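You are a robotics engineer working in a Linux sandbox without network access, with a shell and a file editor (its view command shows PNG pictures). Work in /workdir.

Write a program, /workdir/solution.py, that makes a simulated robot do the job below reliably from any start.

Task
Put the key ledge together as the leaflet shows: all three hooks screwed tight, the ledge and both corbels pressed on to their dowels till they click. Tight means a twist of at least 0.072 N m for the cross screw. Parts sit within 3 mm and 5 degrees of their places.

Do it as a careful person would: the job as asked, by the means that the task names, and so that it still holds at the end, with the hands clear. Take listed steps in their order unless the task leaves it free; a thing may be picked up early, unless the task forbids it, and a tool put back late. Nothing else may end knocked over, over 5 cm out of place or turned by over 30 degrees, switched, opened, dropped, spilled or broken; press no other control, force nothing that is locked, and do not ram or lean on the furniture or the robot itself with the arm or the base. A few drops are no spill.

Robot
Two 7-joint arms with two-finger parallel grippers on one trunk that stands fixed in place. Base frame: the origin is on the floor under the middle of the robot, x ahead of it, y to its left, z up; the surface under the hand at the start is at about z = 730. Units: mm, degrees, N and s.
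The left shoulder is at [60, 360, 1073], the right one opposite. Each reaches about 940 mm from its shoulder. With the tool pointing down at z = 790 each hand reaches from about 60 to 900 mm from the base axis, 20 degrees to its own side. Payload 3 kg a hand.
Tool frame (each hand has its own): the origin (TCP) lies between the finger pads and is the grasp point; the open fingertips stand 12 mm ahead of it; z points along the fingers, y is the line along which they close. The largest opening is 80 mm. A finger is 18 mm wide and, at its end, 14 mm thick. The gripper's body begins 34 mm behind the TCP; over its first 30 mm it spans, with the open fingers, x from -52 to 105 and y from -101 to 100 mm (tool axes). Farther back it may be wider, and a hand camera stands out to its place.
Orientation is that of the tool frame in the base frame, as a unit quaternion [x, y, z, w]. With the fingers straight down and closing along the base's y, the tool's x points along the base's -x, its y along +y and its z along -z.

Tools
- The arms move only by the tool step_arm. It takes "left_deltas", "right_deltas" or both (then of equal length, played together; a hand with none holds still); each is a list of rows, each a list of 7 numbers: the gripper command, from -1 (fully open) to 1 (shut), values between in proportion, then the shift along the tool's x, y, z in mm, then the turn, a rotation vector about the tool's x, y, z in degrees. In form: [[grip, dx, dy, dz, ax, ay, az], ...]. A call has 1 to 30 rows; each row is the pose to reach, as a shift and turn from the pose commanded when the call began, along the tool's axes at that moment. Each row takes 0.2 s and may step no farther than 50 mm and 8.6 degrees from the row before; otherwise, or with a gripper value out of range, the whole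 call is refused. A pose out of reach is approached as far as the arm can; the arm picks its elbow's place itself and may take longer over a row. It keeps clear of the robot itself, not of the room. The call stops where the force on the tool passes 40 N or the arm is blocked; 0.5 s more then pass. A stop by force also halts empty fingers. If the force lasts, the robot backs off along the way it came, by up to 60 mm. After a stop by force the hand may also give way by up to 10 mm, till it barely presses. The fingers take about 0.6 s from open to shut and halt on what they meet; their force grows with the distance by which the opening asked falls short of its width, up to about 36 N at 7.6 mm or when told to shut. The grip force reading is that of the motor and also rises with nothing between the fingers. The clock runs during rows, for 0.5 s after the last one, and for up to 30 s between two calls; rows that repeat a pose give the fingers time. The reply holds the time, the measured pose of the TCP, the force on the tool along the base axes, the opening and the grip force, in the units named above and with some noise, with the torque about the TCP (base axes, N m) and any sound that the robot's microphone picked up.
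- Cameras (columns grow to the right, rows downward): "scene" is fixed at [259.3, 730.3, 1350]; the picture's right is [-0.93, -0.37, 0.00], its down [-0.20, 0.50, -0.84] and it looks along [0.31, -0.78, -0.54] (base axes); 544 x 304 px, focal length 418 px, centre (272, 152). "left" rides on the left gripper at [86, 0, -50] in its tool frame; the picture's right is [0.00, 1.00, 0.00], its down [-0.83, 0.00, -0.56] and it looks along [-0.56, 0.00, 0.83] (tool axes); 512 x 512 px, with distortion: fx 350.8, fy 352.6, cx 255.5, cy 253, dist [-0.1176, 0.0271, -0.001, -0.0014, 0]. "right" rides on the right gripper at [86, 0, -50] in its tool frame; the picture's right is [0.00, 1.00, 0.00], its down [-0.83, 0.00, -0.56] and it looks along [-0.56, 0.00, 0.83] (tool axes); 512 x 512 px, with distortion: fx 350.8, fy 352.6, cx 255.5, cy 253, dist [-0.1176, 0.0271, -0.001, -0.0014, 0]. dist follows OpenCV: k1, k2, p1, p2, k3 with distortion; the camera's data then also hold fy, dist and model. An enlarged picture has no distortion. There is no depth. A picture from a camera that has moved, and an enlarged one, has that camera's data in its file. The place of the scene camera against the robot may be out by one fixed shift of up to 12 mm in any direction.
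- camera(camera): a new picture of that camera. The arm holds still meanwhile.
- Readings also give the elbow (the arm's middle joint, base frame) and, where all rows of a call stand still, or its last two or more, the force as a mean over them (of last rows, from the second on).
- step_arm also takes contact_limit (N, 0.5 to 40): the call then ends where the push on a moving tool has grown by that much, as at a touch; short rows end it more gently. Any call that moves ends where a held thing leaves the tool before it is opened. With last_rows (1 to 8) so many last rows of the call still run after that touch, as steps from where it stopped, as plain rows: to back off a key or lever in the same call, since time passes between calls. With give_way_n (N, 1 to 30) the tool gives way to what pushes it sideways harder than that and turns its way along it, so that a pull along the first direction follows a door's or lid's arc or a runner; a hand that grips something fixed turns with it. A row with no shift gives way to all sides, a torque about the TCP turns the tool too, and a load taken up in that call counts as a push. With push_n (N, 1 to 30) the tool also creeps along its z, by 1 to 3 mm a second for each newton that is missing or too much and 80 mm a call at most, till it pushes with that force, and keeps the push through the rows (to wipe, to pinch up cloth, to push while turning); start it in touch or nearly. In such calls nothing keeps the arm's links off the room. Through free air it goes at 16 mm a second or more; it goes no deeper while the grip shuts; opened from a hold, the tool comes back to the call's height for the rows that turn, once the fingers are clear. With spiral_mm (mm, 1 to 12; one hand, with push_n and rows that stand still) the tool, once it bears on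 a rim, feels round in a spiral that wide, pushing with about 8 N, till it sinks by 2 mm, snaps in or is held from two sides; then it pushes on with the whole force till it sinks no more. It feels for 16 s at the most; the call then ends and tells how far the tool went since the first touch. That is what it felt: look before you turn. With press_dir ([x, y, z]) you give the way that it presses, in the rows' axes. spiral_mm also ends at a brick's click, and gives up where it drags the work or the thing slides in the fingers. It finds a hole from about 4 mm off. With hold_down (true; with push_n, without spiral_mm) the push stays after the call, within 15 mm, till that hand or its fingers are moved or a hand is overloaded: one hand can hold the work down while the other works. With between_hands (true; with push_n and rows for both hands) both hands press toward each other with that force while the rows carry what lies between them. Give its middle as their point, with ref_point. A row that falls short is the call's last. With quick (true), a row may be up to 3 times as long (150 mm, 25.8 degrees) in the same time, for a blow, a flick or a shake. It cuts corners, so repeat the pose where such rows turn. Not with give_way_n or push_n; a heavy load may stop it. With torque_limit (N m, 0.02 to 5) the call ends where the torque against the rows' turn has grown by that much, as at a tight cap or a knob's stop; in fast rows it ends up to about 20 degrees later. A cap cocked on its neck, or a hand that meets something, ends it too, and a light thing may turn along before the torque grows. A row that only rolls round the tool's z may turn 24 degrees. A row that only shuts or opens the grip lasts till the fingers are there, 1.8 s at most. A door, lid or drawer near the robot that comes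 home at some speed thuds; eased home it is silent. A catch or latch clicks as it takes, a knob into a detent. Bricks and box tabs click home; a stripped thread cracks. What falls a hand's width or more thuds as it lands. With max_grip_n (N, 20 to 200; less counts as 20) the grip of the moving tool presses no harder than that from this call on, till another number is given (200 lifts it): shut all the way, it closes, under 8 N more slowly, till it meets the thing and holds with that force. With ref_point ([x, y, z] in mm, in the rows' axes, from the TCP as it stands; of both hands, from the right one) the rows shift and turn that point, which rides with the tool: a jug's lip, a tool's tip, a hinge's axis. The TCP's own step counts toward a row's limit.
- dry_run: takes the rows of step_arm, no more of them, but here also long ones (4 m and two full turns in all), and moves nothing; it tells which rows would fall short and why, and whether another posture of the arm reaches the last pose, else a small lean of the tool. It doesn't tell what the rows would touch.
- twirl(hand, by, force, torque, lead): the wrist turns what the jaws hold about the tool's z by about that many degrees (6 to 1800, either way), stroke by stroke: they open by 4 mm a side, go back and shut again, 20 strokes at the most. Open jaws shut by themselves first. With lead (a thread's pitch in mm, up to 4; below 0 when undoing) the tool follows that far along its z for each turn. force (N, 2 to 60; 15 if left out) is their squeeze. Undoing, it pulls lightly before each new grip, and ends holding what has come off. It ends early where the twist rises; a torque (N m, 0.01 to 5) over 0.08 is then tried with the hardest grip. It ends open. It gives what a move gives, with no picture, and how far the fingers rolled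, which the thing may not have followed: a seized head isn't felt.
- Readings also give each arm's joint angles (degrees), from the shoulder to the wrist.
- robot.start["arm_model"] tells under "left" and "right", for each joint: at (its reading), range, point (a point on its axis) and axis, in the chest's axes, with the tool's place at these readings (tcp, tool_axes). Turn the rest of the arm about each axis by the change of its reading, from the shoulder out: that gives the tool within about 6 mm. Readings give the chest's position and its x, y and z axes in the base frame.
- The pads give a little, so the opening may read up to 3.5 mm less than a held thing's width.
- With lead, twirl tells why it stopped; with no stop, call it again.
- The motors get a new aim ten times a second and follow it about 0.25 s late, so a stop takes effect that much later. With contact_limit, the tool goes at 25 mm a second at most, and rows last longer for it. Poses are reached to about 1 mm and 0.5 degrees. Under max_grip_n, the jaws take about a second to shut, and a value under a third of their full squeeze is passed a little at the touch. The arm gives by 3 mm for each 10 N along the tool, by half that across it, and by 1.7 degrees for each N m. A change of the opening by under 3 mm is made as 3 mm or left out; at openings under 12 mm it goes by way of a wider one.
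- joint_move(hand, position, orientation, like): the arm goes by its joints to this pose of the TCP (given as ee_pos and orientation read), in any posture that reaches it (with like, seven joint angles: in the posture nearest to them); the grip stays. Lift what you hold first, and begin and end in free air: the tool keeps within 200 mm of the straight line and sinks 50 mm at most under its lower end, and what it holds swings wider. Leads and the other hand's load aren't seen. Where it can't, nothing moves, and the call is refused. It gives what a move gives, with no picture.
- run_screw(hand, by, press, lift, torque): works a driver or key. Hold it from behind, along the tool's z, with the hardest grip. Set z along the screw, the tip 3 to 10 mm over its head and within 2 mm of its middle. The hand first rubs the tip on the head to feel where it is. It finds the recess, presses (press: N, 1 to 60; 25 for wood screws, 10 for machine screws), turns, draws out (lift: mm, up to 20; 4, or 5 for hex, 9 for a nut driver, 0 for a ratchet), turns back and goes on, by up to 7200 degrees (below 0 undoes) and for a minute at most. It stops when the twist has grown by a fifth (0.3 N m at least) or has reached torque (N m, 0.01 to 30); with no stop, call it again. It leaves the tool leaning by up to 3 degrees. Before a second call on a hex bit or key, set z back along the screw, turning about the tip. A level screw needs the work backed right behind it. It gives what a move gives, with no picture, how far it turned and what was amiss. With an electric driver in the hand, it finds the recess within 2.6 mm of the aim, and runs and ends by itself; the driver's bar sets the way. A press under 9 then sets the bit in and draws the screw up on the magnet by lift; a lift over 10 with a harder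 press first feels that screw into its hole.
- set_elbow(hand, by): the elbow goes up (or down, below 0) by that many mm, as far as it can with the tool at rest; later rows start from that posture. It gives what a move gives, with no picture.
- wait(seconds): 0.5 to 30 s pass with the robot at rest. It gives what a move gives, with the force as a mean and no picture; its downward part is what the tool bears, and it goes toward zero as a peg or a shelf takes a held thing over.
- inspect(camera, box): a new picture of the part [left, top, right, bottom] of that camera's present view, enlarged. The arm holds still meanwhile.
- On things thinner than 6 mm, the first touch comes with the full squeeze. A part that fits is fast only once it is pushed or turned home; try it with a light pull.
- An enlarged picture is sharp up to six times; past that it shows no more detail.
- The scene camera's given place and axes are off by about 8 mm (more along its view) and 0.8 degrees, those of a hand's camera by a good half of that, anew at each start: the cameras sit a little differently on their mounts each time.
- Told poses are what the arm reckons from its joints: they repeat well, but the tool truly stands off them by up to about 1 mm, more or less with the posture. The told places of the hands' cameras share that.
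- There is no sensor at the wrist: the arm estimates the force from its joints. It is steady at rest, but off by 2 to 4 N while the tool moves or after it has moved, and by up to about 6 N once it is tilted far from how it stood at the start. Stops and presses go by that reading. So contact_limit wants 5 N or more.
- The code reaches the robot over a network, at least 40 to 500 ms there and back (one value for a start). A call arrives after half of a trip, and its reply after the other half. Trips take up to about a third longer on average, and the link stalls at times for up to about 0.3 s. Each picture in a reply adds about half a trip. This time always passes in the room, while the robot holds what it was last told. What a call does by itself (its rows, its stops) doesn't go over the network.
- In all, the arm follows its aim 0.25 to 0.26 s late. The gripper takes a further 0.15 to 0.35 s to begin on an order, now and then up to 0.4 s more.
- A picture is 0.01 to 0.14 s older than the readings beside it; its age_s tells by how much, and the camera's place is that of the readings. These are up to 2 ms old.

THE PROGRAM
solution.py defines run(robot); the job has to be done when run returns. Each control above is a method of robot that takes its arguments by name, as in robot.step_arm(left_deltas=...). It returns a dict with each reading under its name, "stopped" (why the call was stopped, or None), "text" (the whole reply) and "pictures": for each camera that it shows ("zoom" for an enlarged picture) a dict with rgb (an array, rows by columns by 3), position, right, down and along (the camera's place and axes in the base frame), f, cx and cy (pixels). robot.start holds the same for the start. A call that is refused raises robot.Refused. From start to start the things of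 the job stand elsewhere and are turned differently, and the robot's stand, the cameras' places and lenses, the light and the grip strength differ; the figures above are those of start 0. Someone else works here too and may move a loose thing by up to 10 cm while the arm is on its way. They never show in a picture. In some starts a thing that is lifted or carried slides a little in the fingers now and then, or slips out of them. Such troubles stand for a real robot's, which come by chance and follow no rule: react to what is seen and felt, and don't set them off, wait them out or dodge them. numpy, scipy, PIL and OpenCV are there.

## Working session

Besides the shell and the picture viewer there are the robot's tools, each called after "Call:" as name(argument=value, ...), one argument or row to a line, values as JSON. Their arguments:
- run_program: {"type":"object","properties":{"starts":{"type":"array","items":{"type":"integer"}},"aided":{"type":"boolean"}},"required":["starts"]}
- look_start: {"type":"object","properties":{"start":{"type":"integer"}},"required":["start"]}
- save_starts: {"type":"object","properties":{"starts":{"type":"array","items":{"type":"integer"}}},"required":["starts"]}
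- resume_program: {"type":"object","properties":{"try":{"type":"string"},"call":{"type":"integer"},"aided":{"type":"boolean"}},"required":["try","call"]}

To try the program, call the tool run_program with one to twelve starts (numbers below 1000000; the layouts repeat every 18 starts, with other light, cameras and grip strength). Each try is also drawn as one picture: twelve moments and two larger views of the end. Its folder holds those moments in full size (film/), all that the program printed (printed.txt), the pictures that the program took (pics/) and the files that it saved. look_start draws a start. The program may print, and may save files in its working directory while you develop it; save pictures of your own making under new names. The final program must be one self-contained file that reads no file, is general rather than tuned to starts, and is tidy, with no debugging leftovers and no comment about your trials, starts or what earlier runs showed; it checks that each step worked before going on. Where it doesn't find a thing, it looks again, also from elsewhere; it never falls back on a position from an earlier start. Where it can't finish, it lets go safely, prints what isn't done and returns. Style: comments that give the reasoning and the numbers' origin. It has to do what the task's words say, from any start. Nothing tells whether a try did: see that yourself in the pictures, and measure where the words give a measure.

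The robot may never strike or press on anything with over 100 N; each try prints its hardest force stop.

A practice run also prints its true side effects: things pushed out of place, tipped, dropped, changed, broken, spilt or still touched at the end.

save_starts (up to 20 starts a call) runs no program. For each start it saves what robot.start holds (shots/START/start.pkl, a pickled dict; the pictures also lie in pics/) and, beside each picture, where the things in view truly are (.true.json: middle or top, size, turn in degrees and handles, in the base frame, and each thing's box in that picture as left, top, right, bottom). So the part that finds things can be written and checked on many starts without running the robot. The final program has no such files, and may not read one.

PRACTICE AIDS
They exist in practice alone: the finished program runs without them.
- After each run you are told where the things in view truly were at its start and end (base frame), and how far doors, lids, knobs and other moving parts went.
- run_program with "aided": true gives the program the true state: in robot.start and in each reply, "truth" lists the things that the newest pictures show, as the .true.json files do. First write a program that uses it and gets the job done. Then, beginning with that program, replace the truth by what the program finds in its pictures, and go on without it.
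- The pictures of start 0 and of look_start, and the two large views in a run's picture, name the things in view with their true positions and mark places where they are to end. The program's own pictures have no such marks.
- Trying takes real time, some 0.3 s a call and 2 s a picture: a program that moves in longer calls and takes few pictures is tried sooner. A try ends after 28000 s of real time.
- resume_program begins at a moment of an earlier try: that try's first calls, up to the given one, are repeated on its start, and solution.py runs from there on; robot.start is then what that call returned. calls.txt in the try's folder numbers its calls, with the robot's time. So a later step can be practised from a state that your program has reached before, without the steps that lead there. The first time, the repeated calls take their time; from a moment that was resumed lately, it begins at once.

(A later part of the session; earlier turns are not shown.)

```bash
cd /workdir; cat src/d_hand.py
```

```text
# ---------------------------------------------------------------------- hands

DOWN = np.diag([-1.0, 1, -1])  # fingers straight down, closing along the base's y
ROW_MM, ROW_DEGREES, CALL_ROWS = 45, 8, 30
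ARM_LENGTH = 719                    # shoulder to wrist, from the arm's model
ROLL_MIDDLE, ROLL_RANGE = -45, 164  # of the last joint, from the arm's model


class Trouble(Exception):
    """A step didn't go as planned."""


class Slip(Trouble):
    """A load has fallen out of the hand."""


def upright(yaw, lean=0):
    """The tool pointing down, turned about the vertical; a lean above 0 swings its camera up."""
    return rot(Z, yaw) @ rot(Y, lean) @ DOWN


def lean_of(tools):
    return np.degrees(np.arccos(np.clip(-tools[..., 2, 2], -1, 1)))


def attitude(R):
    """A tool orientation as a swing (rotation vector) away from straight down, after a yaw."""
    swing = unit(np.cross(-Z, R[:3, 2])) * angle(-Z, R[:3, 2])
    return swing, heading(-nudge(np.r_[0, 0, 0, -swing])[:3, :3] @ R[:3, 0])


def told_camera(picture):
    axes = np.array([picture['right'], picture['down'], picture['along']], float).T
    return frame(picture['position'], Rotation.from_matrix(axes).as_matrix())


def line(start, goal, step_mm, step_degrees, long_way=False):
    """Tool poses on a straight line to goal; the yaw goes the short or the long way round."""
    (swing0, yaw0), (swing1, yaw1) = attitude(start), attitude(goal)
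    shift, tilt, turn = goal[:3, 3] - start[:3, 3], swing1 - swing0, wrap(yaw1 - yaw0)
    turn -= long_way * np.copysign(360, turn)
    n = np.ceil(max(np.linalg.norm(shift) / step_mm, (np.linalg.norm(tilt) + abs(turn)) / step_degrees, 1))
    return [nudge(np.r_[start[:3, 3] + t * shift, swing0 + t * tilt]) @ frame(R=upright(yaw0 + t * turn))
            for t in np.arange(1, n + 1) / n]


class Arm:
    """Foretells an arm's joint angles. The robot follows a path with the least motion of
    its joints, and so its elbow drifts sideways unless it is raised now and then."""

    def __init__(self, model, chest):
        self.at, self.range = np.array(model['at']), np.array(model['range'], float)
        self.points, self.axes = np.add(model['point'], chest), unit(model['axis'])
        self.tool = frame(np.add(model['tcp'], chest), Rotation.from_matrix(np.transpose(model['tool_axes'])).as_matrix())
        self.range[3, 0] = 27  # with its offset elbow the arm is straight at this reading
        self.wall = -530       # the y of the wall on the robot's right; near, till it is known

    def forward(self, joints):
        """The tool's pose, how it moves with each joint (in metres and radians), and the elbow."""
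        poses = [frame()]
        for point, axis, turn in zip(self.points, self.axes, np.radians(joints - self.at)):
            R = cv2.Rodrigues(axis * turn)[0]
            poses.append(poses[-1] @ frame(point - R @ point, R))
        tool, poses = poses[-1] @ self.tool, np.array(poses[1:])
        axes = np.einsum('nij,nj->ni', poses[:, :3, :3], self.axes)
        points = np.einsum('nij,nj->ni', poses[:, :3, :3], self.points) + poses[:, :3, 3]
        return tool, np.hstack([np.cross(axes, tool[:3, 3] - points) / 1000, axes]).T, points[3]

    def follow(self, joints, goal):
        for _ in range(8):
            tool, jacobian, _ = self.forward(joints)
            miss = np.r_[(goal - tool)[:3, 3] / 1000, cv2.Rodrigues(goal[:3, :3] @ tool[:3, :3].T)[0].ravel()]
            step = np.degrees(jacobian.T @ np.linalg.solve(jacobian @ jacobian.T + 1e-4 * np.eye(6), miss))
            joints = joints + step / max(np.abs(step).max() / 15, 1)  # a stretched arm would overshoot
            if np.abs(step).max() < 2:
                break
        return joints

    def raised(self, joints):
        """With the elbow up and the tool at rest. Like set_elbow, it ends a few mm short of the top."""
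        tool, jacobian, elbow = self.forward(joints)
        for _ in range(25):
            idle = 8 * np.linalg.svd(jacobian)[2][-1]
            turned = self.follow(max(joints + idle, joints - idle, key=lambda joints: self.forward(joints)[2][2]), tool)
            _, jacobian, higher = self.forward(turned)
            if higher[2] < elbow[2] + 1.2:
                break
            joints, elbow = turned, higher
        return joints

    def margins(self, joints, goal, most_swivel):
        """What is to spare, in degrees or about their worth: for each joint, for the upper arm's
        swivel, between the elbow (105 mm thick from its middle) and the wall, and in the reach."""
        tool, _, elbow = self.forward(joints)
        return np.r_[np.minimum(joints - self.range[:, 0], self.range[:, 1] - joints) - 6, most_swivel - abs(joints[2]),
                     (elbow[1] - self.wall - 140) / 4, 8 - np.linalg.norm((goal - tool)[:3, 3])]

    def elbow_stops(self, joints, poses, just_raised=False, leeway=0):
        """The rows before which the elbow has to be raised, or None if the arm can't go through the poses.
        Near the top the elbow can't be brought back from a side, so it may have to be raised at the outset."""
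        for (most_swivel, give), at_once in product([(50, 0), (95, 0)] + [(110, leeway)] * bool(leeway), (0, 1)):
            now = self.margins(joints, self.forward(joints)[0], most_swivel)
            least = np.minimum(now, np.clip(now - 3, -5, 0)) - give  # a tight posture can always be left
            track, stops = [self.raised(joints) if at_once else joints], [0] * (at_once or just_raised)
            while len(track) <= len(poses):
                row = len(track) - 1
                after = self.follow(track[row], poses[row])
                if np.all(self.margins(after, poses[row], most_swivel) >= least):
                    track.append(after)
                elif len(stops) < 4 + give and row not in stops:
                    stops.append(max([row - 2, 0] + [stop + 1 for stop in stops]))
                    track[stops[-1]:] = [self.raised(track[stops[-1]])]
                else:
                    break
            else:
                return stops[just_raised:]
        return None


class Hand:
    """One arm with its gripper and camera."""

    def __init__(self, robot, name, readings):
        self.robot, self.name, self.readings = robot, name, readings
        self.side = 1 if name == 'left' else -1
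        self.arm = Arm(robot.start['arm_model'][name], robot.start['chest position'])
        self.shoulder = self.arm.points[0]
        self.ease = frame((540, 250 * self.side, 950), DOWN)  # where the arm is at ease
        self.aim = self.pose  # the pose last commanded
        self.grip = -1.0
        self.load, self.hold, self.leg = None, None, None  # the part held, its pose in the tool frame, its plan
        self.clicks = 0       # heard during this hand's calls
        self.told_mount = inv(self.pose) @ told_camera(robot.start['pictures'][name])
        self.mount = self.told_mount.copy()
        self.lens = self.view_of(robot.start['pictures'][name])

    def read(self, what):
        return np.array(self.readings[f'{self.name}_{what}'], float)

    @property
    def pose(self):
        return frame(self.read('ee_pos'), Rotation.from_quat(self.read('orientation')).as_matrix())

    @property
    def gap(self):
        return float(self.read('finger_gap'))

    @property
    def holding(self):
        """The pads give, so the opening may read up to 3.5 mm less than the pinch's width."""
        return self.load is not None and self.grip > 0 and -4.5 < self.gap - self.leg.width < 3.5

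    @property
    def body(self):
        return fingers_at(self.pose, self.gap) + [(PALM, self.pose)]

    def call(self, control, **arguments):
        try:
            reply = getattr(self.robot, control)(**arguments)
        except self.robot.Refused as refusal:
            raise Trouble(f'{control} was refused ({refusal})') from refusal
        self.readings.update(reply)
        self.clicks += any(sound in (reply.get('heard') or '') for sound in ('snap', 'click'))
        return reply

    # ---- planning

    def wrist(self, tools):
        """For tool poses: the wrist's middle, its distance from the shoulder, and about what the last
        three joints read. The wrist is 207 mm behind the TCP and 88 mm beside the tool's axis, on
        the side of the elbow, which the arm keeps some 290 mm above the line to the shoulder."""
        axes = tools[..., :3, :3]
        back = tools[..., :3, 3] - 207 * axes[..., 2]
        direct = np.einsum('...ij,...i->...j', axes, self.shoulder - back)
        elbow = unit(0.65 * direct + 290 * axes[..., 2, :])
        middle = back + 88 * np.einsum('...ij,...j->...i', axes, unit(elbow * (1, 1, 0)))
        stretch = np.hypot(np.hypot(direct[..., 0], direct[..., 1]) - 88, direct[..., 2])
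        sideways = np.cross(elbow, direct)
        twist = np.degrees(np.arctan2(sideways[..., 2], np.cross(sideways, elbow)[..., 2]))
        return middle, stretch, twist, np.degrees(np.arccos(-elbow[..., 2])), wrap(self.side * heading(elbow) - ROLL_MIDDLE)

    def strain(self, tools):
        """How awkward tool poses are for the arm; infinite where it can't take them."""
        _, stretch, twist, bend, roll = self.wrist(tools)
        lean = lean_of(tools)
        over = lambda value, easy, most: np.where(value > most, np.inf, np.maximum(value - easy, 0) / (most - easy))
        return ((lean / 30) ** 2 + over(lean, 60, 75) + over(stretch, 685, ARM_LENGTH - 6) + over(-stretch, -260, -215)
                + 2 * over(np.abs(twist), 50, 82) + 2 * over(bend, 85, 110) + over(-bend, -25, -10)
                + 2 * over(np.abs(roll), 115, ROLL_RANGE - 14))

    def path(self, goals, step_mm=ROW_MM, step_degrees=ROW_DEGREES):
        """Poses on straight lines through the goals; the yaw goes the way round that the last joint can."""
        poses, joints = [self.aim], self.read('joint angles')
        for goal in goals:
            for long_way in (False, True):
                after = self.arm.raised(reduce(self.arm.follow, line(poses[-1], goal, 60, 15, long_way), joints))
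                if abs(after[6] - ROLL_MIDDLE) < 180 or turn_between(poses[-1], goal) < 15:
                    break
            poses, joints = poses + line(poses[-1], goal, step_mm, step_degrees, long_way) + [goal], after
        return poses[1:]

    def can_reach(self, *goals):
        """Whether the arm can go from where it is through these poses."""
        return self.arm.elbow_stops(self.read('joint angles'), self.path(goals, 60, 15)) is not None

    # ---- moving

    def play(self, poses, **options):
        """Plays the poses as rows; ends at the first call that stops or falls short, and gives the reason."""
        for i in range(0, len(poses), CALL_ROWS):
            batch = poses[i:i + CALL_ROWS]
            steps = [inv(self.aim) @ pose for pose in batch]
            rows = [[self.grip] + step[:3, 3].tolist() + turn_vector(step).tolist() for step in steps]
            reply = self.call('step_arm', **{self.name + '_deltas': rows}, **options)
            stop = reply['stopped'] or ('out of reach' if 'out of reach' in reply['text'] else '')
            self.aim = self.pose if stop or 'push_n' in options else batch[-1]
            if 'left the tool' in stop:
                raise Slip(f'the {self.name} hand has lost its load')
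            if stop:
                return stop
        return ''

    def rebase(self):
        """In free air the arm stands within 1 mm and 0.5 degrees of its aim; if it
        doesn't, the aim was changed by a stop or a push and is taken from the readings."""
        if (np.linalg.norm(self.aim[:3, 3] - self.pose[:3, 3]) > 1.0
                or turn_between(self.aim, self.pose) > 0.5):
            self.aim = self.pose

    def move(self, *goals, step=ROW_MM, turn=ROW_DEGREES, settle=2):
        """Goes through the goals in free air. Repeated last rows let the arm come to rest."""
        poses = self.path(goals, step, turn)
        for raised in range(10):
            stops = self.arm.elbow_stops(self.read('joint angles'), poses, raised > 0, leeway=4)
            if stops is None:
                break
            piece, poses = (poses[:stops[0]], poses[stops[0]:]) if stops else (poses, [])
            stop = self.play(piece + piece[-1:] * (settle - 1))
            if stop:
                raise Trouble(f"the {self.name} arm didn't get there ({stop})")
            if not poses:
                return self.rebase()
            DEBUG('elbow', self.name, stops, self.read('joint angles'))
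            self.raise_elbow()
            DEBUG('   now', self.read('joint angles'))
        raise Trouble(f"the {self.name} arm can't go that way")

    def raise_elbow(self):
        self.call('set_elbow', hand=self.name, by=400)
        self.rebase()

    def unwind(self, goal):
        """Goes by the joints to an upright pose, in the posture that has the elbow on top."""
        turn = heading(goal[:3, 3] - self.shoulder)
        like = self.arm.follow(np.array([turn, 0, 0, 125, 0, 55, -self.side * turn]), goal)
        self.call('joint_move', hand=self.name, position=goal[:3, 3].tolist(),
                  orientation=Rotation.from_matrix(goal[:3, :3]).as_quat().tolist(), like=like.tolist())
        self.aim = self.pose

    def trim(self, goal, within=0.35, tries=6):
        """The joints stick and then jump by up to a millimetre; small corrections
        are repeated till the hand happens to stand over its goal."""
        for _ in range(tries):
            miss = (goal[:3, 3] - self.pose[:3, 3]) * (1, 1, 0)
            if np.linalg.norm(miss) < within:
                break
            self.play([shifted(self.aim, 0.7 * miss)] * 3)

    def touch(self, way, limit, step=2):
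        """Goes along a vector (base frame) till it meets something; tells whether it did."""
        n = int(np.ceil(np.linalg.norm(way) / step))
        poses = [shifted(self.aim, way * k / n) for k in range(1, n + 1)]
        return bool(self.play(poses, contact_limit=limit))

    def open(self, gap=80):
        grip = float(np.clip(1 - gap / 40, -1, 1))
        if grip != self.grip:
            self.grip = grip
            self.play([self.aim] * 2)

    def shut(self):
        self.grip = 1.0
        self.play([self.aim] * 5)
        return self.gap

    # ---- looking

    def view_of(self, picture):
        # The camera's axes are told to four places and the tool's to three.
        R = told_camera(picture)[:3, :3] @ self.told_mount[:3, :3].T
        return View(picture, frame(self.read('ee_pos'), R), self.mount, self.gap)

    def picture(self):
        return self.view_of(self.call('camera', camera=self.name)['pictures'][self.name])

    def zoom(self, points, margin=8):
        """An enlarged picture of the points (base frame), with a margin in mm."""
        local = apply(inv(self.pose @ self.mount), points)
        pixels = self.lens.pixels(local)
        low, high = pixels.min(axis=0), pixels.max(axis=0)
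        half = (high - low).max() / 2 + margin * self.lens.focal[0] / max(local[:, 2].mean(), 20)
        half = np.clip(half, self.lens.size.min() / 12, self.lens.size.min() / 2)  # sharp up to six times
        middle = np.clip((low + high) / 2, half, self.lens.size - half)
        box = [int(round(v)) for v in np.r_[middle - half, middle + half]]
        return self.view_of(self.call('inspect', camera=self.name, box=box)['pictures']['zoom'])

    def viewpoints(self, target, distance, yaw, lean):
        """Tool poses that have the camera look at target from that distance, the best first.
        The yaw wished for counts from the way that the arm points, positive to its inner side."""
        ahead = heading(target - self.shoulder)
        offers = []
        for turn, tip in product(range(-90, 91, 15), (-15, 0, 15, 30)):
            R = upright(ahead + self.side * (turn - yaw), lean + tip)
            camera = frame(R=R) @ self.mount
            tool = frame(target - distance * camera[:3, 2] - camera[:3, 3], R)
            offers.append((self.strain(tool) + (turn / 25) ** 2 + (tip / 15) ** 2, tool))
        return [tool for cost, tool in sorted(offers, key=lambda offer: offer[0]) if cost < np.inf]
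```

```bash
cd /workdir; cat src/c_view.py src/e_bench.py src/f_find.py
```

```text
# ------------------------------------------------------------------- pictures

EDGE_FLOOR = 2.5  # tone levels per pixel; grain and soft shadows stay below it


class View:
    """A hand camera's picture, with the pose of the tool that carried it."""

    def __init__(self, picture, tool, mount, gap):
        self.rgb = np.ascontiguousarray(picture['rgb'])
        self.tool, self.mount, self.gap = tool, mount, gap
        self.focal = np.array([picture['f'], picture.get('fy', picture['f'])], float)
        self.centre = np.array([picture['cx'], picture['cy']], float)
        self.dist = np.array(picture.get('dist', np.zeros(5)), float)
        self.size = np.array(self.rgb.shape[1::-1])
        # On a root scale an edge in the shade counts nearly as much as a lit one.
        self.tones = cv2.GaussianBlur(16 * np.sqrt(self.rgb.astype(np.float32) + 4), (0, 0), 0.7)

    @property
    def pose(self):
        return self.tool @ self.mount

    @property
    def eye(self):
        return self.pose[:3, 3]

    @property
    def fingers(self):
        return fingers_at(self.tool, self.gap)

    def pixels(self, local):
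        """Pixels of points given in the camera's frame."""
        x, y = (local[..., k] / np.maximum(local[..., 2], 1.0) for k in (0, 1))
        k1, k2, p1, p2, k3 = self.dist
        r2 = np.minimum(x * x + y * y, 2.0)
        radial = 1 + r2 * (k1 + r2 * (k2 + r2 * k3))
        bent = np.stack([x * radial + 2 * p1 * x * y + p2 * (r2 + 2 * x * x),
                         y * radial + p1 * (r2 + 2 * y * y) + 2 * p2 * x * y], axis=-1)
        return bent * self.focal + self.centre

    def project(self, points):
        return self.pixels(apply(inv(self.pose), points))

    def on_level(self, pixels, z):
        """The points at height z that these pixels show."""
        K = np.array([[self.focal[0], 0, self.centre[0]], [0, self.focal[1], self.centre[1]], [0, 0, 1]])
        flat = cv2.undistortPoints(np.array(pixels, float).reshape(-1, 1, 2), K, self.dist)[:, 0]
        rays = np.c_[flat, np.ones(len(flat))] @ self.pose[:3, :3].T
        return self.eye + rays * ((z - self.eye[2]) / np.minimum(rays[:, 2], -1e-3))[:, None]

    def scale(self, point):
        """Pixels per mm at a point."""
        return self.focal[0] / max(apply(inv(self.pose), point)[2], 20.0)

    def inside(self, pixels, margin=2):
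        return np.all((pixels >= margin) & (pixels <= self.size - 1 - margin), axis=-1)

    @staticmethod
    def sample(image, pixels):
        pixels = pixels.astype(np.float32)
        return cv2.remap(image, pixels[..., 0], pixels[..., 1], cv2.INTER_LINEAR,
                         borderMode=cv2.BORDER_REPLICATE)

    def visible(self, shape, pose, others=(), camera=None):
        """The shape's lines (in its own frame) that this picture should show."""
        camera = self.pose if camera is None else camera
        eye = camera[:3, 3]
        points, tangents = shape.lines(apply(inv(pose), eye))
        keep = self.inside(self.pixels(apply(inv(camera) @ pose, points)), 4)
        points, tangents = points[keep], tangents[keep]
        for other, place in others:
            if len(points):
                keep = ~other.hides(apply(inv(place), eye), apply(inv(place) @ pose, points))
                points, tangents = points[keep], tangents[keep]
        return points, tangents

    def edges(self, at, run, reach):
        """For lines through the pixels at, along run: the offset to the best edge within
        reach (pixels) across each, the direction across, and that edge's strength."""
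        across = run[:, ::-1] * (1, -1)
        steps = np.arange(-np.ceil(reach) - 2, np.ceil(reach) + 3)
        probe = at[:, None] + steps[:, None] * across[:, None]
        tones = sum(self.sample(self.tones, probe + k * run[:, None]) for k in (-1.5, 0, 1.5)) / 3
        rise = np.linalg.norm(tones[:, 2:] - tones[:, :-2], axis=2) / 2
        peak = (rise[:, 1:-1] >= rise[:, :-2]) & (rise[:, 1:-1] >= rise[:, 2:])
        near = np.exp(-0.5 * (steps[2:-2] / (0.6 * reach)) ** 2)
        worth = peak * near * rise[:, 1:-1] / (rise[:, 1:-1] + 8)
        i, k = np.arange(len(at)), worth.argmax(axis=1)
        a, b, c = rise[i, k], rise[i, k + 1], rise[i, k + 2]
        offset = steps[k + 2] + np.clip(0.5 * (a - c) / np.minimum(a - 2 * b + c, -1e-6), -0.5, 0.5)
        return offset, across, b * (worth[i, k] > 0)


def fit(sights, slack, reaches):
    """Finds the parameters x that lay models' lines on the edges in pictures.

    Each sight is (view, shape, place, others): place(x) gives the poses of the
    shape and of the camera, others are solids that may hide it. slack is how far
    from zero each parameter may be expected; reaches are the search widths in mm,
    wide to narrow. Gives x and, per sight, the lines that found an edge and all lines."""
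    x, stiff = np.zeros(len(slack)), 1 / np.asarray(slack, float) ** 2
    for reach_mm in reaches:
        H, g, tally = np.diag(stiff), -stiff * x, np.zeros((len(sights), 2))
        for n, (view, shape, place, others) in enumerate(sights):
            pose, camera = place(x)
            points, tangents = view.visible(shape, pose, others, camera)
            if len(points) < 4:
                continue
            seen = inv(camera) @ pose
            local = apply(seen, points)
            scale = view.focal[0] / max(np.median(local[:, 2]), 20.0)
            reach = max(reach_mm * scale, 1.8)
            at = view.pixels(local)
            run = unit(view.pixels(apply(seen, points + 0.2 * tangents)) - at)
            miss, across, strength = view.edges(at, run, reach)
            J = np.zeros((len(at), len(x)))
            for k, step in enumerate(0.01 * np.eye(len(x))):
                pose_k, camera_k = place(x + step)
                moved = view.pixels(apply(inv(camera_k) @ pose_k, points)) - at
                J[:, k] = np.sum(moved * across, axis=1) / 0.01
            sure = np.clip((strength - 0.6 * EDGE_FLOOR) / (2 * EDGE_FLOOR), 0, 1)
            # Neighbouring points err alike, hence no less than 1.5 pixels each.
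            weight = sure / (1 + (miss / (0.4 * reach)) ** 2) / max(1.5, 0.3 * reach) ** 2
            H += J.T @ (J * weight[:, None])
            g += J.T @ (miss * weight)
            tally[n] = np.sum((strength > EDGE_FLOOR) & (np.abs(miss) < max(1.0, 0.4 * scale))), len(at)
        x = x + np.linalg.solve(H, g)
    return x, tally


Fit = namedtuple('Fit', 'pose share length')


def refine(views, shape, pose, slack, reaches, others=(), about=None):
    """The shape's pose fitted to the views, the share of its lines that found an edge, and their length.

    slack (mm and degrees) is along and about the axes of the frame about;
    by default those are the base axes through the shape's middle."""
    if about is None:
        about = frame(apply(pose, shape.middle))
    rest = inv(about) @ pose
    sights = [(view, shape, lambda x, camera=view.pose: (about @ nudge(x) @ rest, camera),
               view.fingers + list(others)) for view in views]
    x, tally = fit(sights, slack, reaches)
    found, lines = tally.sum(axis=0)
    return Fit(about @ nudge(x) @ rest, found / max(lines, 12), lines * shape.spacing)


# ---------------------------------------------------------------------- bench

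class Relief:
    """The height of the highest solid over each square millimetre of the table."""

    CORNER, SIZE = np.array([200, -750]), np.array([1000, 1500])

    def __init__(self, table, flat, holes, tall):
        self.grown = {0: np.full(self.SIZE, table, np.float32)}
        self.pile(flat)
        for floor in holes:
            cv2.circle(self.grown[0], self.cells(floor)[::-1].tolist(), 5, float(floor[2]), -1)
        self.pile(tall)

    def pile(self, solids):
        heights = self.grown[0]
        for shape, pose in solids:
            for corners, planes in zip(shape.pieces, shape.planes):
                cells = self.cells(apply(pose, corners))
                (i0, j0), (i1, j1) = cells.min(axis=0), cells.max(axis=0) + 1
                x, y = np.mgrid[i0:i1, j0:j1] + self.CORNER[:, None, None]
                top, bottom = np.full(x.shape, np.inf), np.full(x.shape, -np.inf)
                for normal, offset in zip(planes[:, :3] @ pose[:3, :3].T, planes[:, 3]):
                    level = ((normal @ pose[:3, 3] - offset - x * normal[0] - y * normal[1])
                             / np.copysign(max(abs(normal[2]), 1e-6), normal[2]))
                    top, bottom = ((top, np.maximum(bottom, level)) if np.signbit(normal[2])
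                                   else (np.minimum(top, level), bottom))
                heights[i0:i1, j0:j1] = np.maximum(heights[i0:i1, j0:j1], np.where(top >= bottom, top, 0))

    def cells(self, points):
        return np.clip(np.rint(points[..., :2] - self.CORNER), 0, self.SIZE - 1).astype(int)

    def height(self, points, beside=0):
        """Of the highest solid within that many mm beside each point."""
        if beside not in self.grown:
            self.grown[beside] = cv2.dilate(self.grown[0], disc(beside))
        cells = self.cells(points)
        return self.grown[beside][cells[..., 0], cells[..., 1]]

    def room(self, points, beside=0):
        """How far a set of points could sink."""
        return (points[..., 2] - self.height(points, beside)).min(axis=-1)

    def settle(self, shape, pose):
        return shifted(pose, -Z * self.room(apply(pose, shape.skin)))


class Part:
    """A thing that the robot can move. It lies at a pose, rides in a hand or sits on the back board."""

    def __init__(self, kind, pose=None):
        self.kind, self.shape = kind, kind.shape
        self.pose = pose    # where it was last seen
        self.lost = pose is None
        self.seat = None    # its pose on the back board


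class Bench:
    """What is known of the things on the table."""

    def __init__(self, mat, board):
        self.mat, self.board = mat, board
        self.leaflet = None
        self.parts = []
        self.reliefs = {}

    def place_of(self, part):
        return part.pose if part.seat is None else self.board @ part.seat

    def flat(self):
        return [(MAT, self.mat), (BOARD, self.board)]

    def tall(self, *without):
        return [(part.shape, self.place_of(part)) for part in self.parts if not part.lost and part not in without]

    def solids(self, *without):
        return self.flat() + self.tall(*without) + [(LEAFLET, self.leaflet)]

    def relief_of(self, tall):
        key = np.round([pose for _, pose in self.flat() + tall], 3).tobytes()
        if key not in self.reliefs:
            holes = np.vstack([apply(self.mat, STRIP_HOLES), apply(self.board, SCREW_HOLES)])
            self.reliefs = {key: Relief(self.mat[2, 3] - MAT_HEIGHT, self.flat(), holes, tall)}
        return self.reliefs[key]

    def ground(self):
        return self.relief_of([])

    def relief(self, *without):
        return self.relief_of(self.tall(*without) + [(LEAFLET, self.leaflet), (WALLS, self.mat)])

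    def free_spots(self, part):
        """Up to three level places in front of the back board with room for the part and the fingers."""
        relief = self.relief(part)
        radius = part.shape.size / 2 + 4
        around = grid(radius + 40, 4)
        distance = np.linalg.norm(around, axis=1)
        spots = apply(self.mat, [(x, y, 0) for x in (-105, -120, -215, -290) for y in range(-225, 226, 15)])
        heights = relief.height(spots[:, None] + around, 1) - relief.height(spots)[:, None]
        level = np.abs(heights[:, distance < (radius if part.kind is not SCREWS else 6)]).max(axis=1) < 1
        level &= relief.height(spots) < self.mat[2, 3] + 10
        room = np.where(heights > 1, distance, radius + 40).min(axis=1) + 2 * (relief.height(spots) - self.mat[2, 3])
        chosen = []
        for n in np.argsort(0.1 * np.abs(spots[:, 1]) - room):
            if level[n] and len(chosen) < 3 and all(np.linalg.norm(spots[n] - other) > 70 for other in chosen):
                chosen.append(spots[n])
        return chosen


# -------------------------------------------------------------------- finding

class EdgeMap:
    """For eight directions, how surely such an edge lies within slack (mm, near a point) of
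    each pixel of a view. The lines of known solids are left out."""

    def __init__(self, view, point, slack, known=()):
        self.view = view
        self.shrink = min(1.0, 3 / (slack * view.scale(point)))
        tones = cv2.resize(view.tones, None, fx=self.shrink, fy=self.shrink, interpolation=cv2.INTER_AREA)
        self.size = np.array(tones.shape[1::-1])
        gx, gy = cv2.Sobel(tones, -1, 1, 0) / 8, cv2.Sobel(tones, -1, 0, 1) / 8
        xx, xy, yy = (gx * gx).sum(axis=2), (gx * gy).sum(axis=2), (gy * gy).sum(axis=2)
        sure = np.clip((np.sqrt(xx + yy) - EDGE_FLOOR) / (1.5 * EDGE_FLOOR), 0, 1)
        twice = np.arctan2(2 * xy, xx - yy)
        for shape, pose in known:
            points, tangents = view.visible(shape, pose)
            ends = np.stack([apply(pose, points + k * shape.spacing * tangents) for k in (-0.5, 0.5)], axis=1)
            cv2.polylines(sure, list(np.rint(view.project(ends) * self.shrink).astype(np.int32)), False, 0, 4)
        reach = disc(max(1, round(0.6 * slack * view.scale(point) * self.shrink)))
        self.layers = np.array([cv2.GaussianBlur(cv2.dilate(
            sure * np.maximum(np.cos(twice - k * np.pi / 4), 0), reach), (0, 0), 1) for k in range(8)])
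        self.layers[:, [0, -1]] = self.layers[:, :, [0, -1]] = 0.5  # what lies outside tells nothing

    def rate(self, shape, pose, shifts, others=()):
        """For the shape at pose plus each shift: mm of its lines that meet an edge, less those that don't."""
        middle = shifts[len(shifts) // 2]
        pose, shifts = shifted(pose, middle), shifts - middle
        points, tangents = self.view.visible(shape, pose, others)
        stride = 1 + len(points) // 80
        points, tangents = apply(pose, points[::stride]), tangents[::stride] @ pose[:3, :3].T
        at = self.view.project(points)
        layer = np.rint(heading(self.view.project(points + tangents) - at) / 22.5 + 4).astype(int) % 8
        if np.abs(shifts).max() > 30:
            at = self.view.project(points + shifts[:, None])
        else:  # a short shift moves all of the shape alike in the picture
            centre = apply(pose, shape.middle)
            at = at + (self.view.project(centre + shifts) - self.view.project(centre))[:, None]
        return (2 * self.look_up(self.layers, at, layer) - 1).sum(axis=1) * stride * shape.spacing

    def look_up(self, layers, pixels, layer):
        cells = ((pixels + 0.5) * self.shrink).astype(int)
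        return layers[layer, np.clip(cells[..., 1], 0, self.size[1] - 1), np.clip(cells[..., 0], 0, self.size[0] - 1)]


def grid(reach, step, axes=(X, Y)):
    steps = np.arange(-(reach // step), reach // step + 1) * step
    return np.array(list(product(steps, repeat=len(axes)))) @ np.array(axes)


def search(views, shape, poses, shifts, slack, others=()):
    """Of the poses, each with all shifts, the one whose lines lie best on the views' edges."""
    maps = [EdgeMap(view, poses[0][:3, 3], slack) for view in views]
    rates = np.array([sum(m.rate(shape, pose, shifts, m.view.fingers + list(others)) for m in maps) for pose in poses])
    i, j = np.unravel_index(rates.argmax(), rates.shape)
    return shifted(poses[i], shifts[j])


def find_board(views, table):
    """The back board, which lies about the middle of the blue mat; None if it isn't seen."""
    ground = np.stack(np.broadcast_arrays(*np.mgrid[300:1150:4, -750:750:4], table + MAT_HEIGHT), axis=-1)
    blueness = np.zeros(ground.shape[:2])
    for view in views:
        pixels = view.project(ground)
        red, _, blue = view.sample(cv2.blur(view.rgb, (3, 3)), pixels).astype(float).transpose(2, 0, 1)
        blueness = np.maximum(blueness, view.inside(pixels) * blue / (red + 3))
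    # How blue the mat looks depends on the light: take the limit that gives it its true size.
    boxes = []
    for limit in (1.0, 1.1, 1.25, 1.5):
        mask = cv2.morphologyEx((blueness > limit).astype(np.uint8), cv2.MORPH_OPEN, disc(2))
        count, labels, stats, _ = cv2.connectedComponentsWithStats(cv2.morphologyEx(mask, cv2.MORPH_CLOSE, disc(4)))
        if count > 1:
            cells = ground[labels == 1 + stats[1:, cv2.CC_STAT_AREA].argmax()]
            middle, size, yaw = cv2.minAreaRect(cells[:, :2].astype(np.float32))
            boxes.append((np.abs(np.sort(size) - MAT_SIZE).sum(), middle, yaw + 90 * (size[0] > size[1])))
    if not boxes or min(boxes)[0] > 150:
        return None
    _, middle, yaw = min(boxes)
    poses = [frame([*middle, table + MAT_HEIGHT], rot(Z, yaw + flip + turn))
             for flip in (0, 180) for turn in range(-6, 7, 2)]
    board = search(views, BOARD, poses, grid(60, 5), 7)
    shares = [refine([view], BOARD, board, [6, 6, 1, 0.5, 0.5, 1], [10, 8, 6, 4, 3, 2, 1.5])[1] for view in views]
    return board if max(shares) > 0.6 else None


def covered(view, solids):
    """The pixels that show these solids or lie just beside them."""
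    mask = np.zeros(view.rgb.shape[:2], np.uint8)
    for shape, pose in solids:
        outlines = [shape.skin] if len(shape.pieces) == 1 else shape.pieces
        for local in (apply(inv(view.pose) @ pose, outline) for outline in outlines):
            local = local[local[:, 2] > 0.7 * np.hypot(local[:, 0], local[:, 1])]
            if len(local) > 2:
                cv2.fillConvexPoly(mask, cv2.convexHull(view.pixels(local).astype(np.int32)), 1)
    return cv2.dilate(mask, disc(6))


def guesses(kind, rests, spot, ground):
    """Ways in which a part may rest with its middle over a spot: flat, or tipped down a step in the ground."""
    around = grid(30, 3)
    heights = ground.height(spot + around)
    slope = np.linalg.lstsq(around[:, :2], heights - heights.mean(), rcond=None)[0]
    tips = [np.eye(3)]
    if np.linalg.norm(slope) > 0.05:
        tips.append(rot(np.cross(Z, np.r_[-slope, 0]), 16))
    for rest in rests:
        standing = kind.turned and abs(rest[2]) == 1
        yaws = np.arange(0, 360, min(20, 750 / kind.shape.size))
        for yaw, tip in [(0, tips[0])] if standing else product(yaws, tips):
            R = tip @ resting(rest, yaw)
            yield frame(spot - R @ kind.shape.middle, R)


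def identify(maps, kind, rests, spot, ground, others):
    """The best fit of a kind of part somewhere about a spot."""
    shape, views = kind.shape, [m.view for m in maps]
    reach = min(0.5 * shape.size, 12 + 0.3 * shape.size)
    shifts, rated = grid(reach, max(2, reach / 8)), []
    for pose in guesses(kind, rests, spot, ground):
        feet = apply(pose, np.vstack([shape.corners[::1 + len(shape.corners) // 80], shape.skin[::11]]))
        feet = feet[np.argsort(feet[:, 2])[:60]]
        settled = shifts - np.outer(ground.room(feet + shifts[:, None]), Z)
        rates = sum(m.rate(shape, pose, settled) for m in maps)
        rated.append((rates.max(), shifted(pose, settled[rates.argmax()])))
    rated.sort(key=lambda pair: -pair[0])
    sharp = max(0.5, 1.6 / max(view.scale(spot) for view in views))
    return max((refine(views, shape, pose, [3, 3, 1.5, 4, 4, 4], np.geomspace(min(4, reach / 4), sharp, 6), others)
                for _, pose in rated[:6 if kind.turned else 3]), key=worth)


def worth(match):
    """Of fits that match equally well, the one that explains more is the better."""
    return (match.share - 0.45) * match.length


def convincing(kind, match):
    return match.share > 0.62 and worth(match) > (25 if kind is SCREWS else 150)


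def classify(maps, kinds, spot, ground, solids):
    """The kind of part that best explains the edges about a spot, and its fit."""
    probes = spot + grid(20, 10) - 8 * Z
    others = [(shape, pose) for shape, pose in solids
              if any(shape.hides(apply(inv(pose), m.view.eye), apply(inv(pose), probes)).any() for m in maps)]
    offers = []
    for rests in (slice(1), slice(1, None)):  # most parts stand upright
        for kind in kinds:
            chosen = kind.rests[rests] if kind is not SCREWS else kind.rests * (not rests.start)
            if chosen:
                offers.append((kind, identify(maps, kind, chosen, spot, ground, others)))
        kind, match = max(offers, key=lambda offer: worth(offer[1]))
        if convincing(kind, match) and match.share > 0.7:
            break
    DEBUG('classify', spot, [f'{k.name} {f.share:.2f} {worth(f):.0f}' for k, f in offers])
    return kind, match


def find_parts(views, wanted, area, ground, flat, tall, closer):
    """Looks for the wanted kinds of part (a list) on the area (points); yields (kind, pose) pairs.

    A loose part shows as a spot where edges of several directions meet in all views, and which
    none of the known solids explains. Things may lie on the flat ones; the tall ones hide them.
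    closer(spot) gives enlarged views of a spot that these don't show well enough."""
    wanted, tall = list(wanted), list(tall)
    area = area * (1, 1, 0) + np.outer(ground.height(area) + 12, Z)
    maps = [EdgeMap(view, view.on_level(view.centre, area[0, 2])[0], 3.5, flat) for view in views]
    crossings = [np.minimum(m.layers[:4], m.layers[4:]).max(axis=0) for m in maps]
    pixels = [view.project(area) for view in views]
    untried, changed = np.ones(len(area), bool), True
    for _ in range(2 * len(wanted) + 5):
        if changed:
            busy, seen = np.zeros((2, len(maps), len(area)), np.float32)
            for k, (m, crossing, at) in enumerate(zip(maps, crossings, pixels)):
                free = 1 - cv2.resize(covered(m.view, m.view.fingers + tall), m.size.tolist())
                seen[k] = m.view.inside(at, 6) * m.look_up(free[None], at, 0)
                busy[k] = m.look_up(cv2.GaussianBlur(crossing * free, (0, 0), 2)[None], at, 0)
            activity, changed = (busy * seen).sum(axis=0) / (seen.sum(axis=0) + 0.7), False
        n = (activity * untried).argmax()
        if not wanted or activity[n] * untried[n] < 0.15:
            return
        spot, distance = area[n], np.linalg.norm((area - area[n])[:, :2], axis=1)
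        untried &= distance > 12
        # The big parts keep the ring round their busiest spot busy as well; a screw doesn't.
        ring = activity[(distance > 14) & (distance < 35)]
        kinds = [kind for kind in dict.fromkeys(wanted) if kind is SCREWS or ring.max() > 0.15]
        if not kinds:
            continue
        best = sorted((m for m, shows in zip(maps, seen) if shows[n]), key=lambda m: -m.view.scale(spot))[:4]
        kind, match = classify(best, kinds, spot, ground, flat + tall)
        if kind is SCREWS or not convincing(kind, match):
            if match.share < 0.42:
                continue
            spot = apply(match.pose, kind.shape.middle)
            close = [EdgeMap(view, spot, 1.5 if kind is SCREWS else 3) for view in closer(spot, kind)]
            kind, match = classify(close or best, [kind], spot, ground, flat + tall)
        skin = apply(match.pose, kind.shape.skin)
        if convincing(kind, match) and all(shape.distance(apply(inv(pose), skin)).min() > -3 for shape, pose in tall):
            yield kind, match.pose
            wanted.remove(kind)
            tall.append((kind.shape, match.pose))
            untried &= kind.shape.distance(apply(inv(match.pose), area)) > 6
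            changed = True
```

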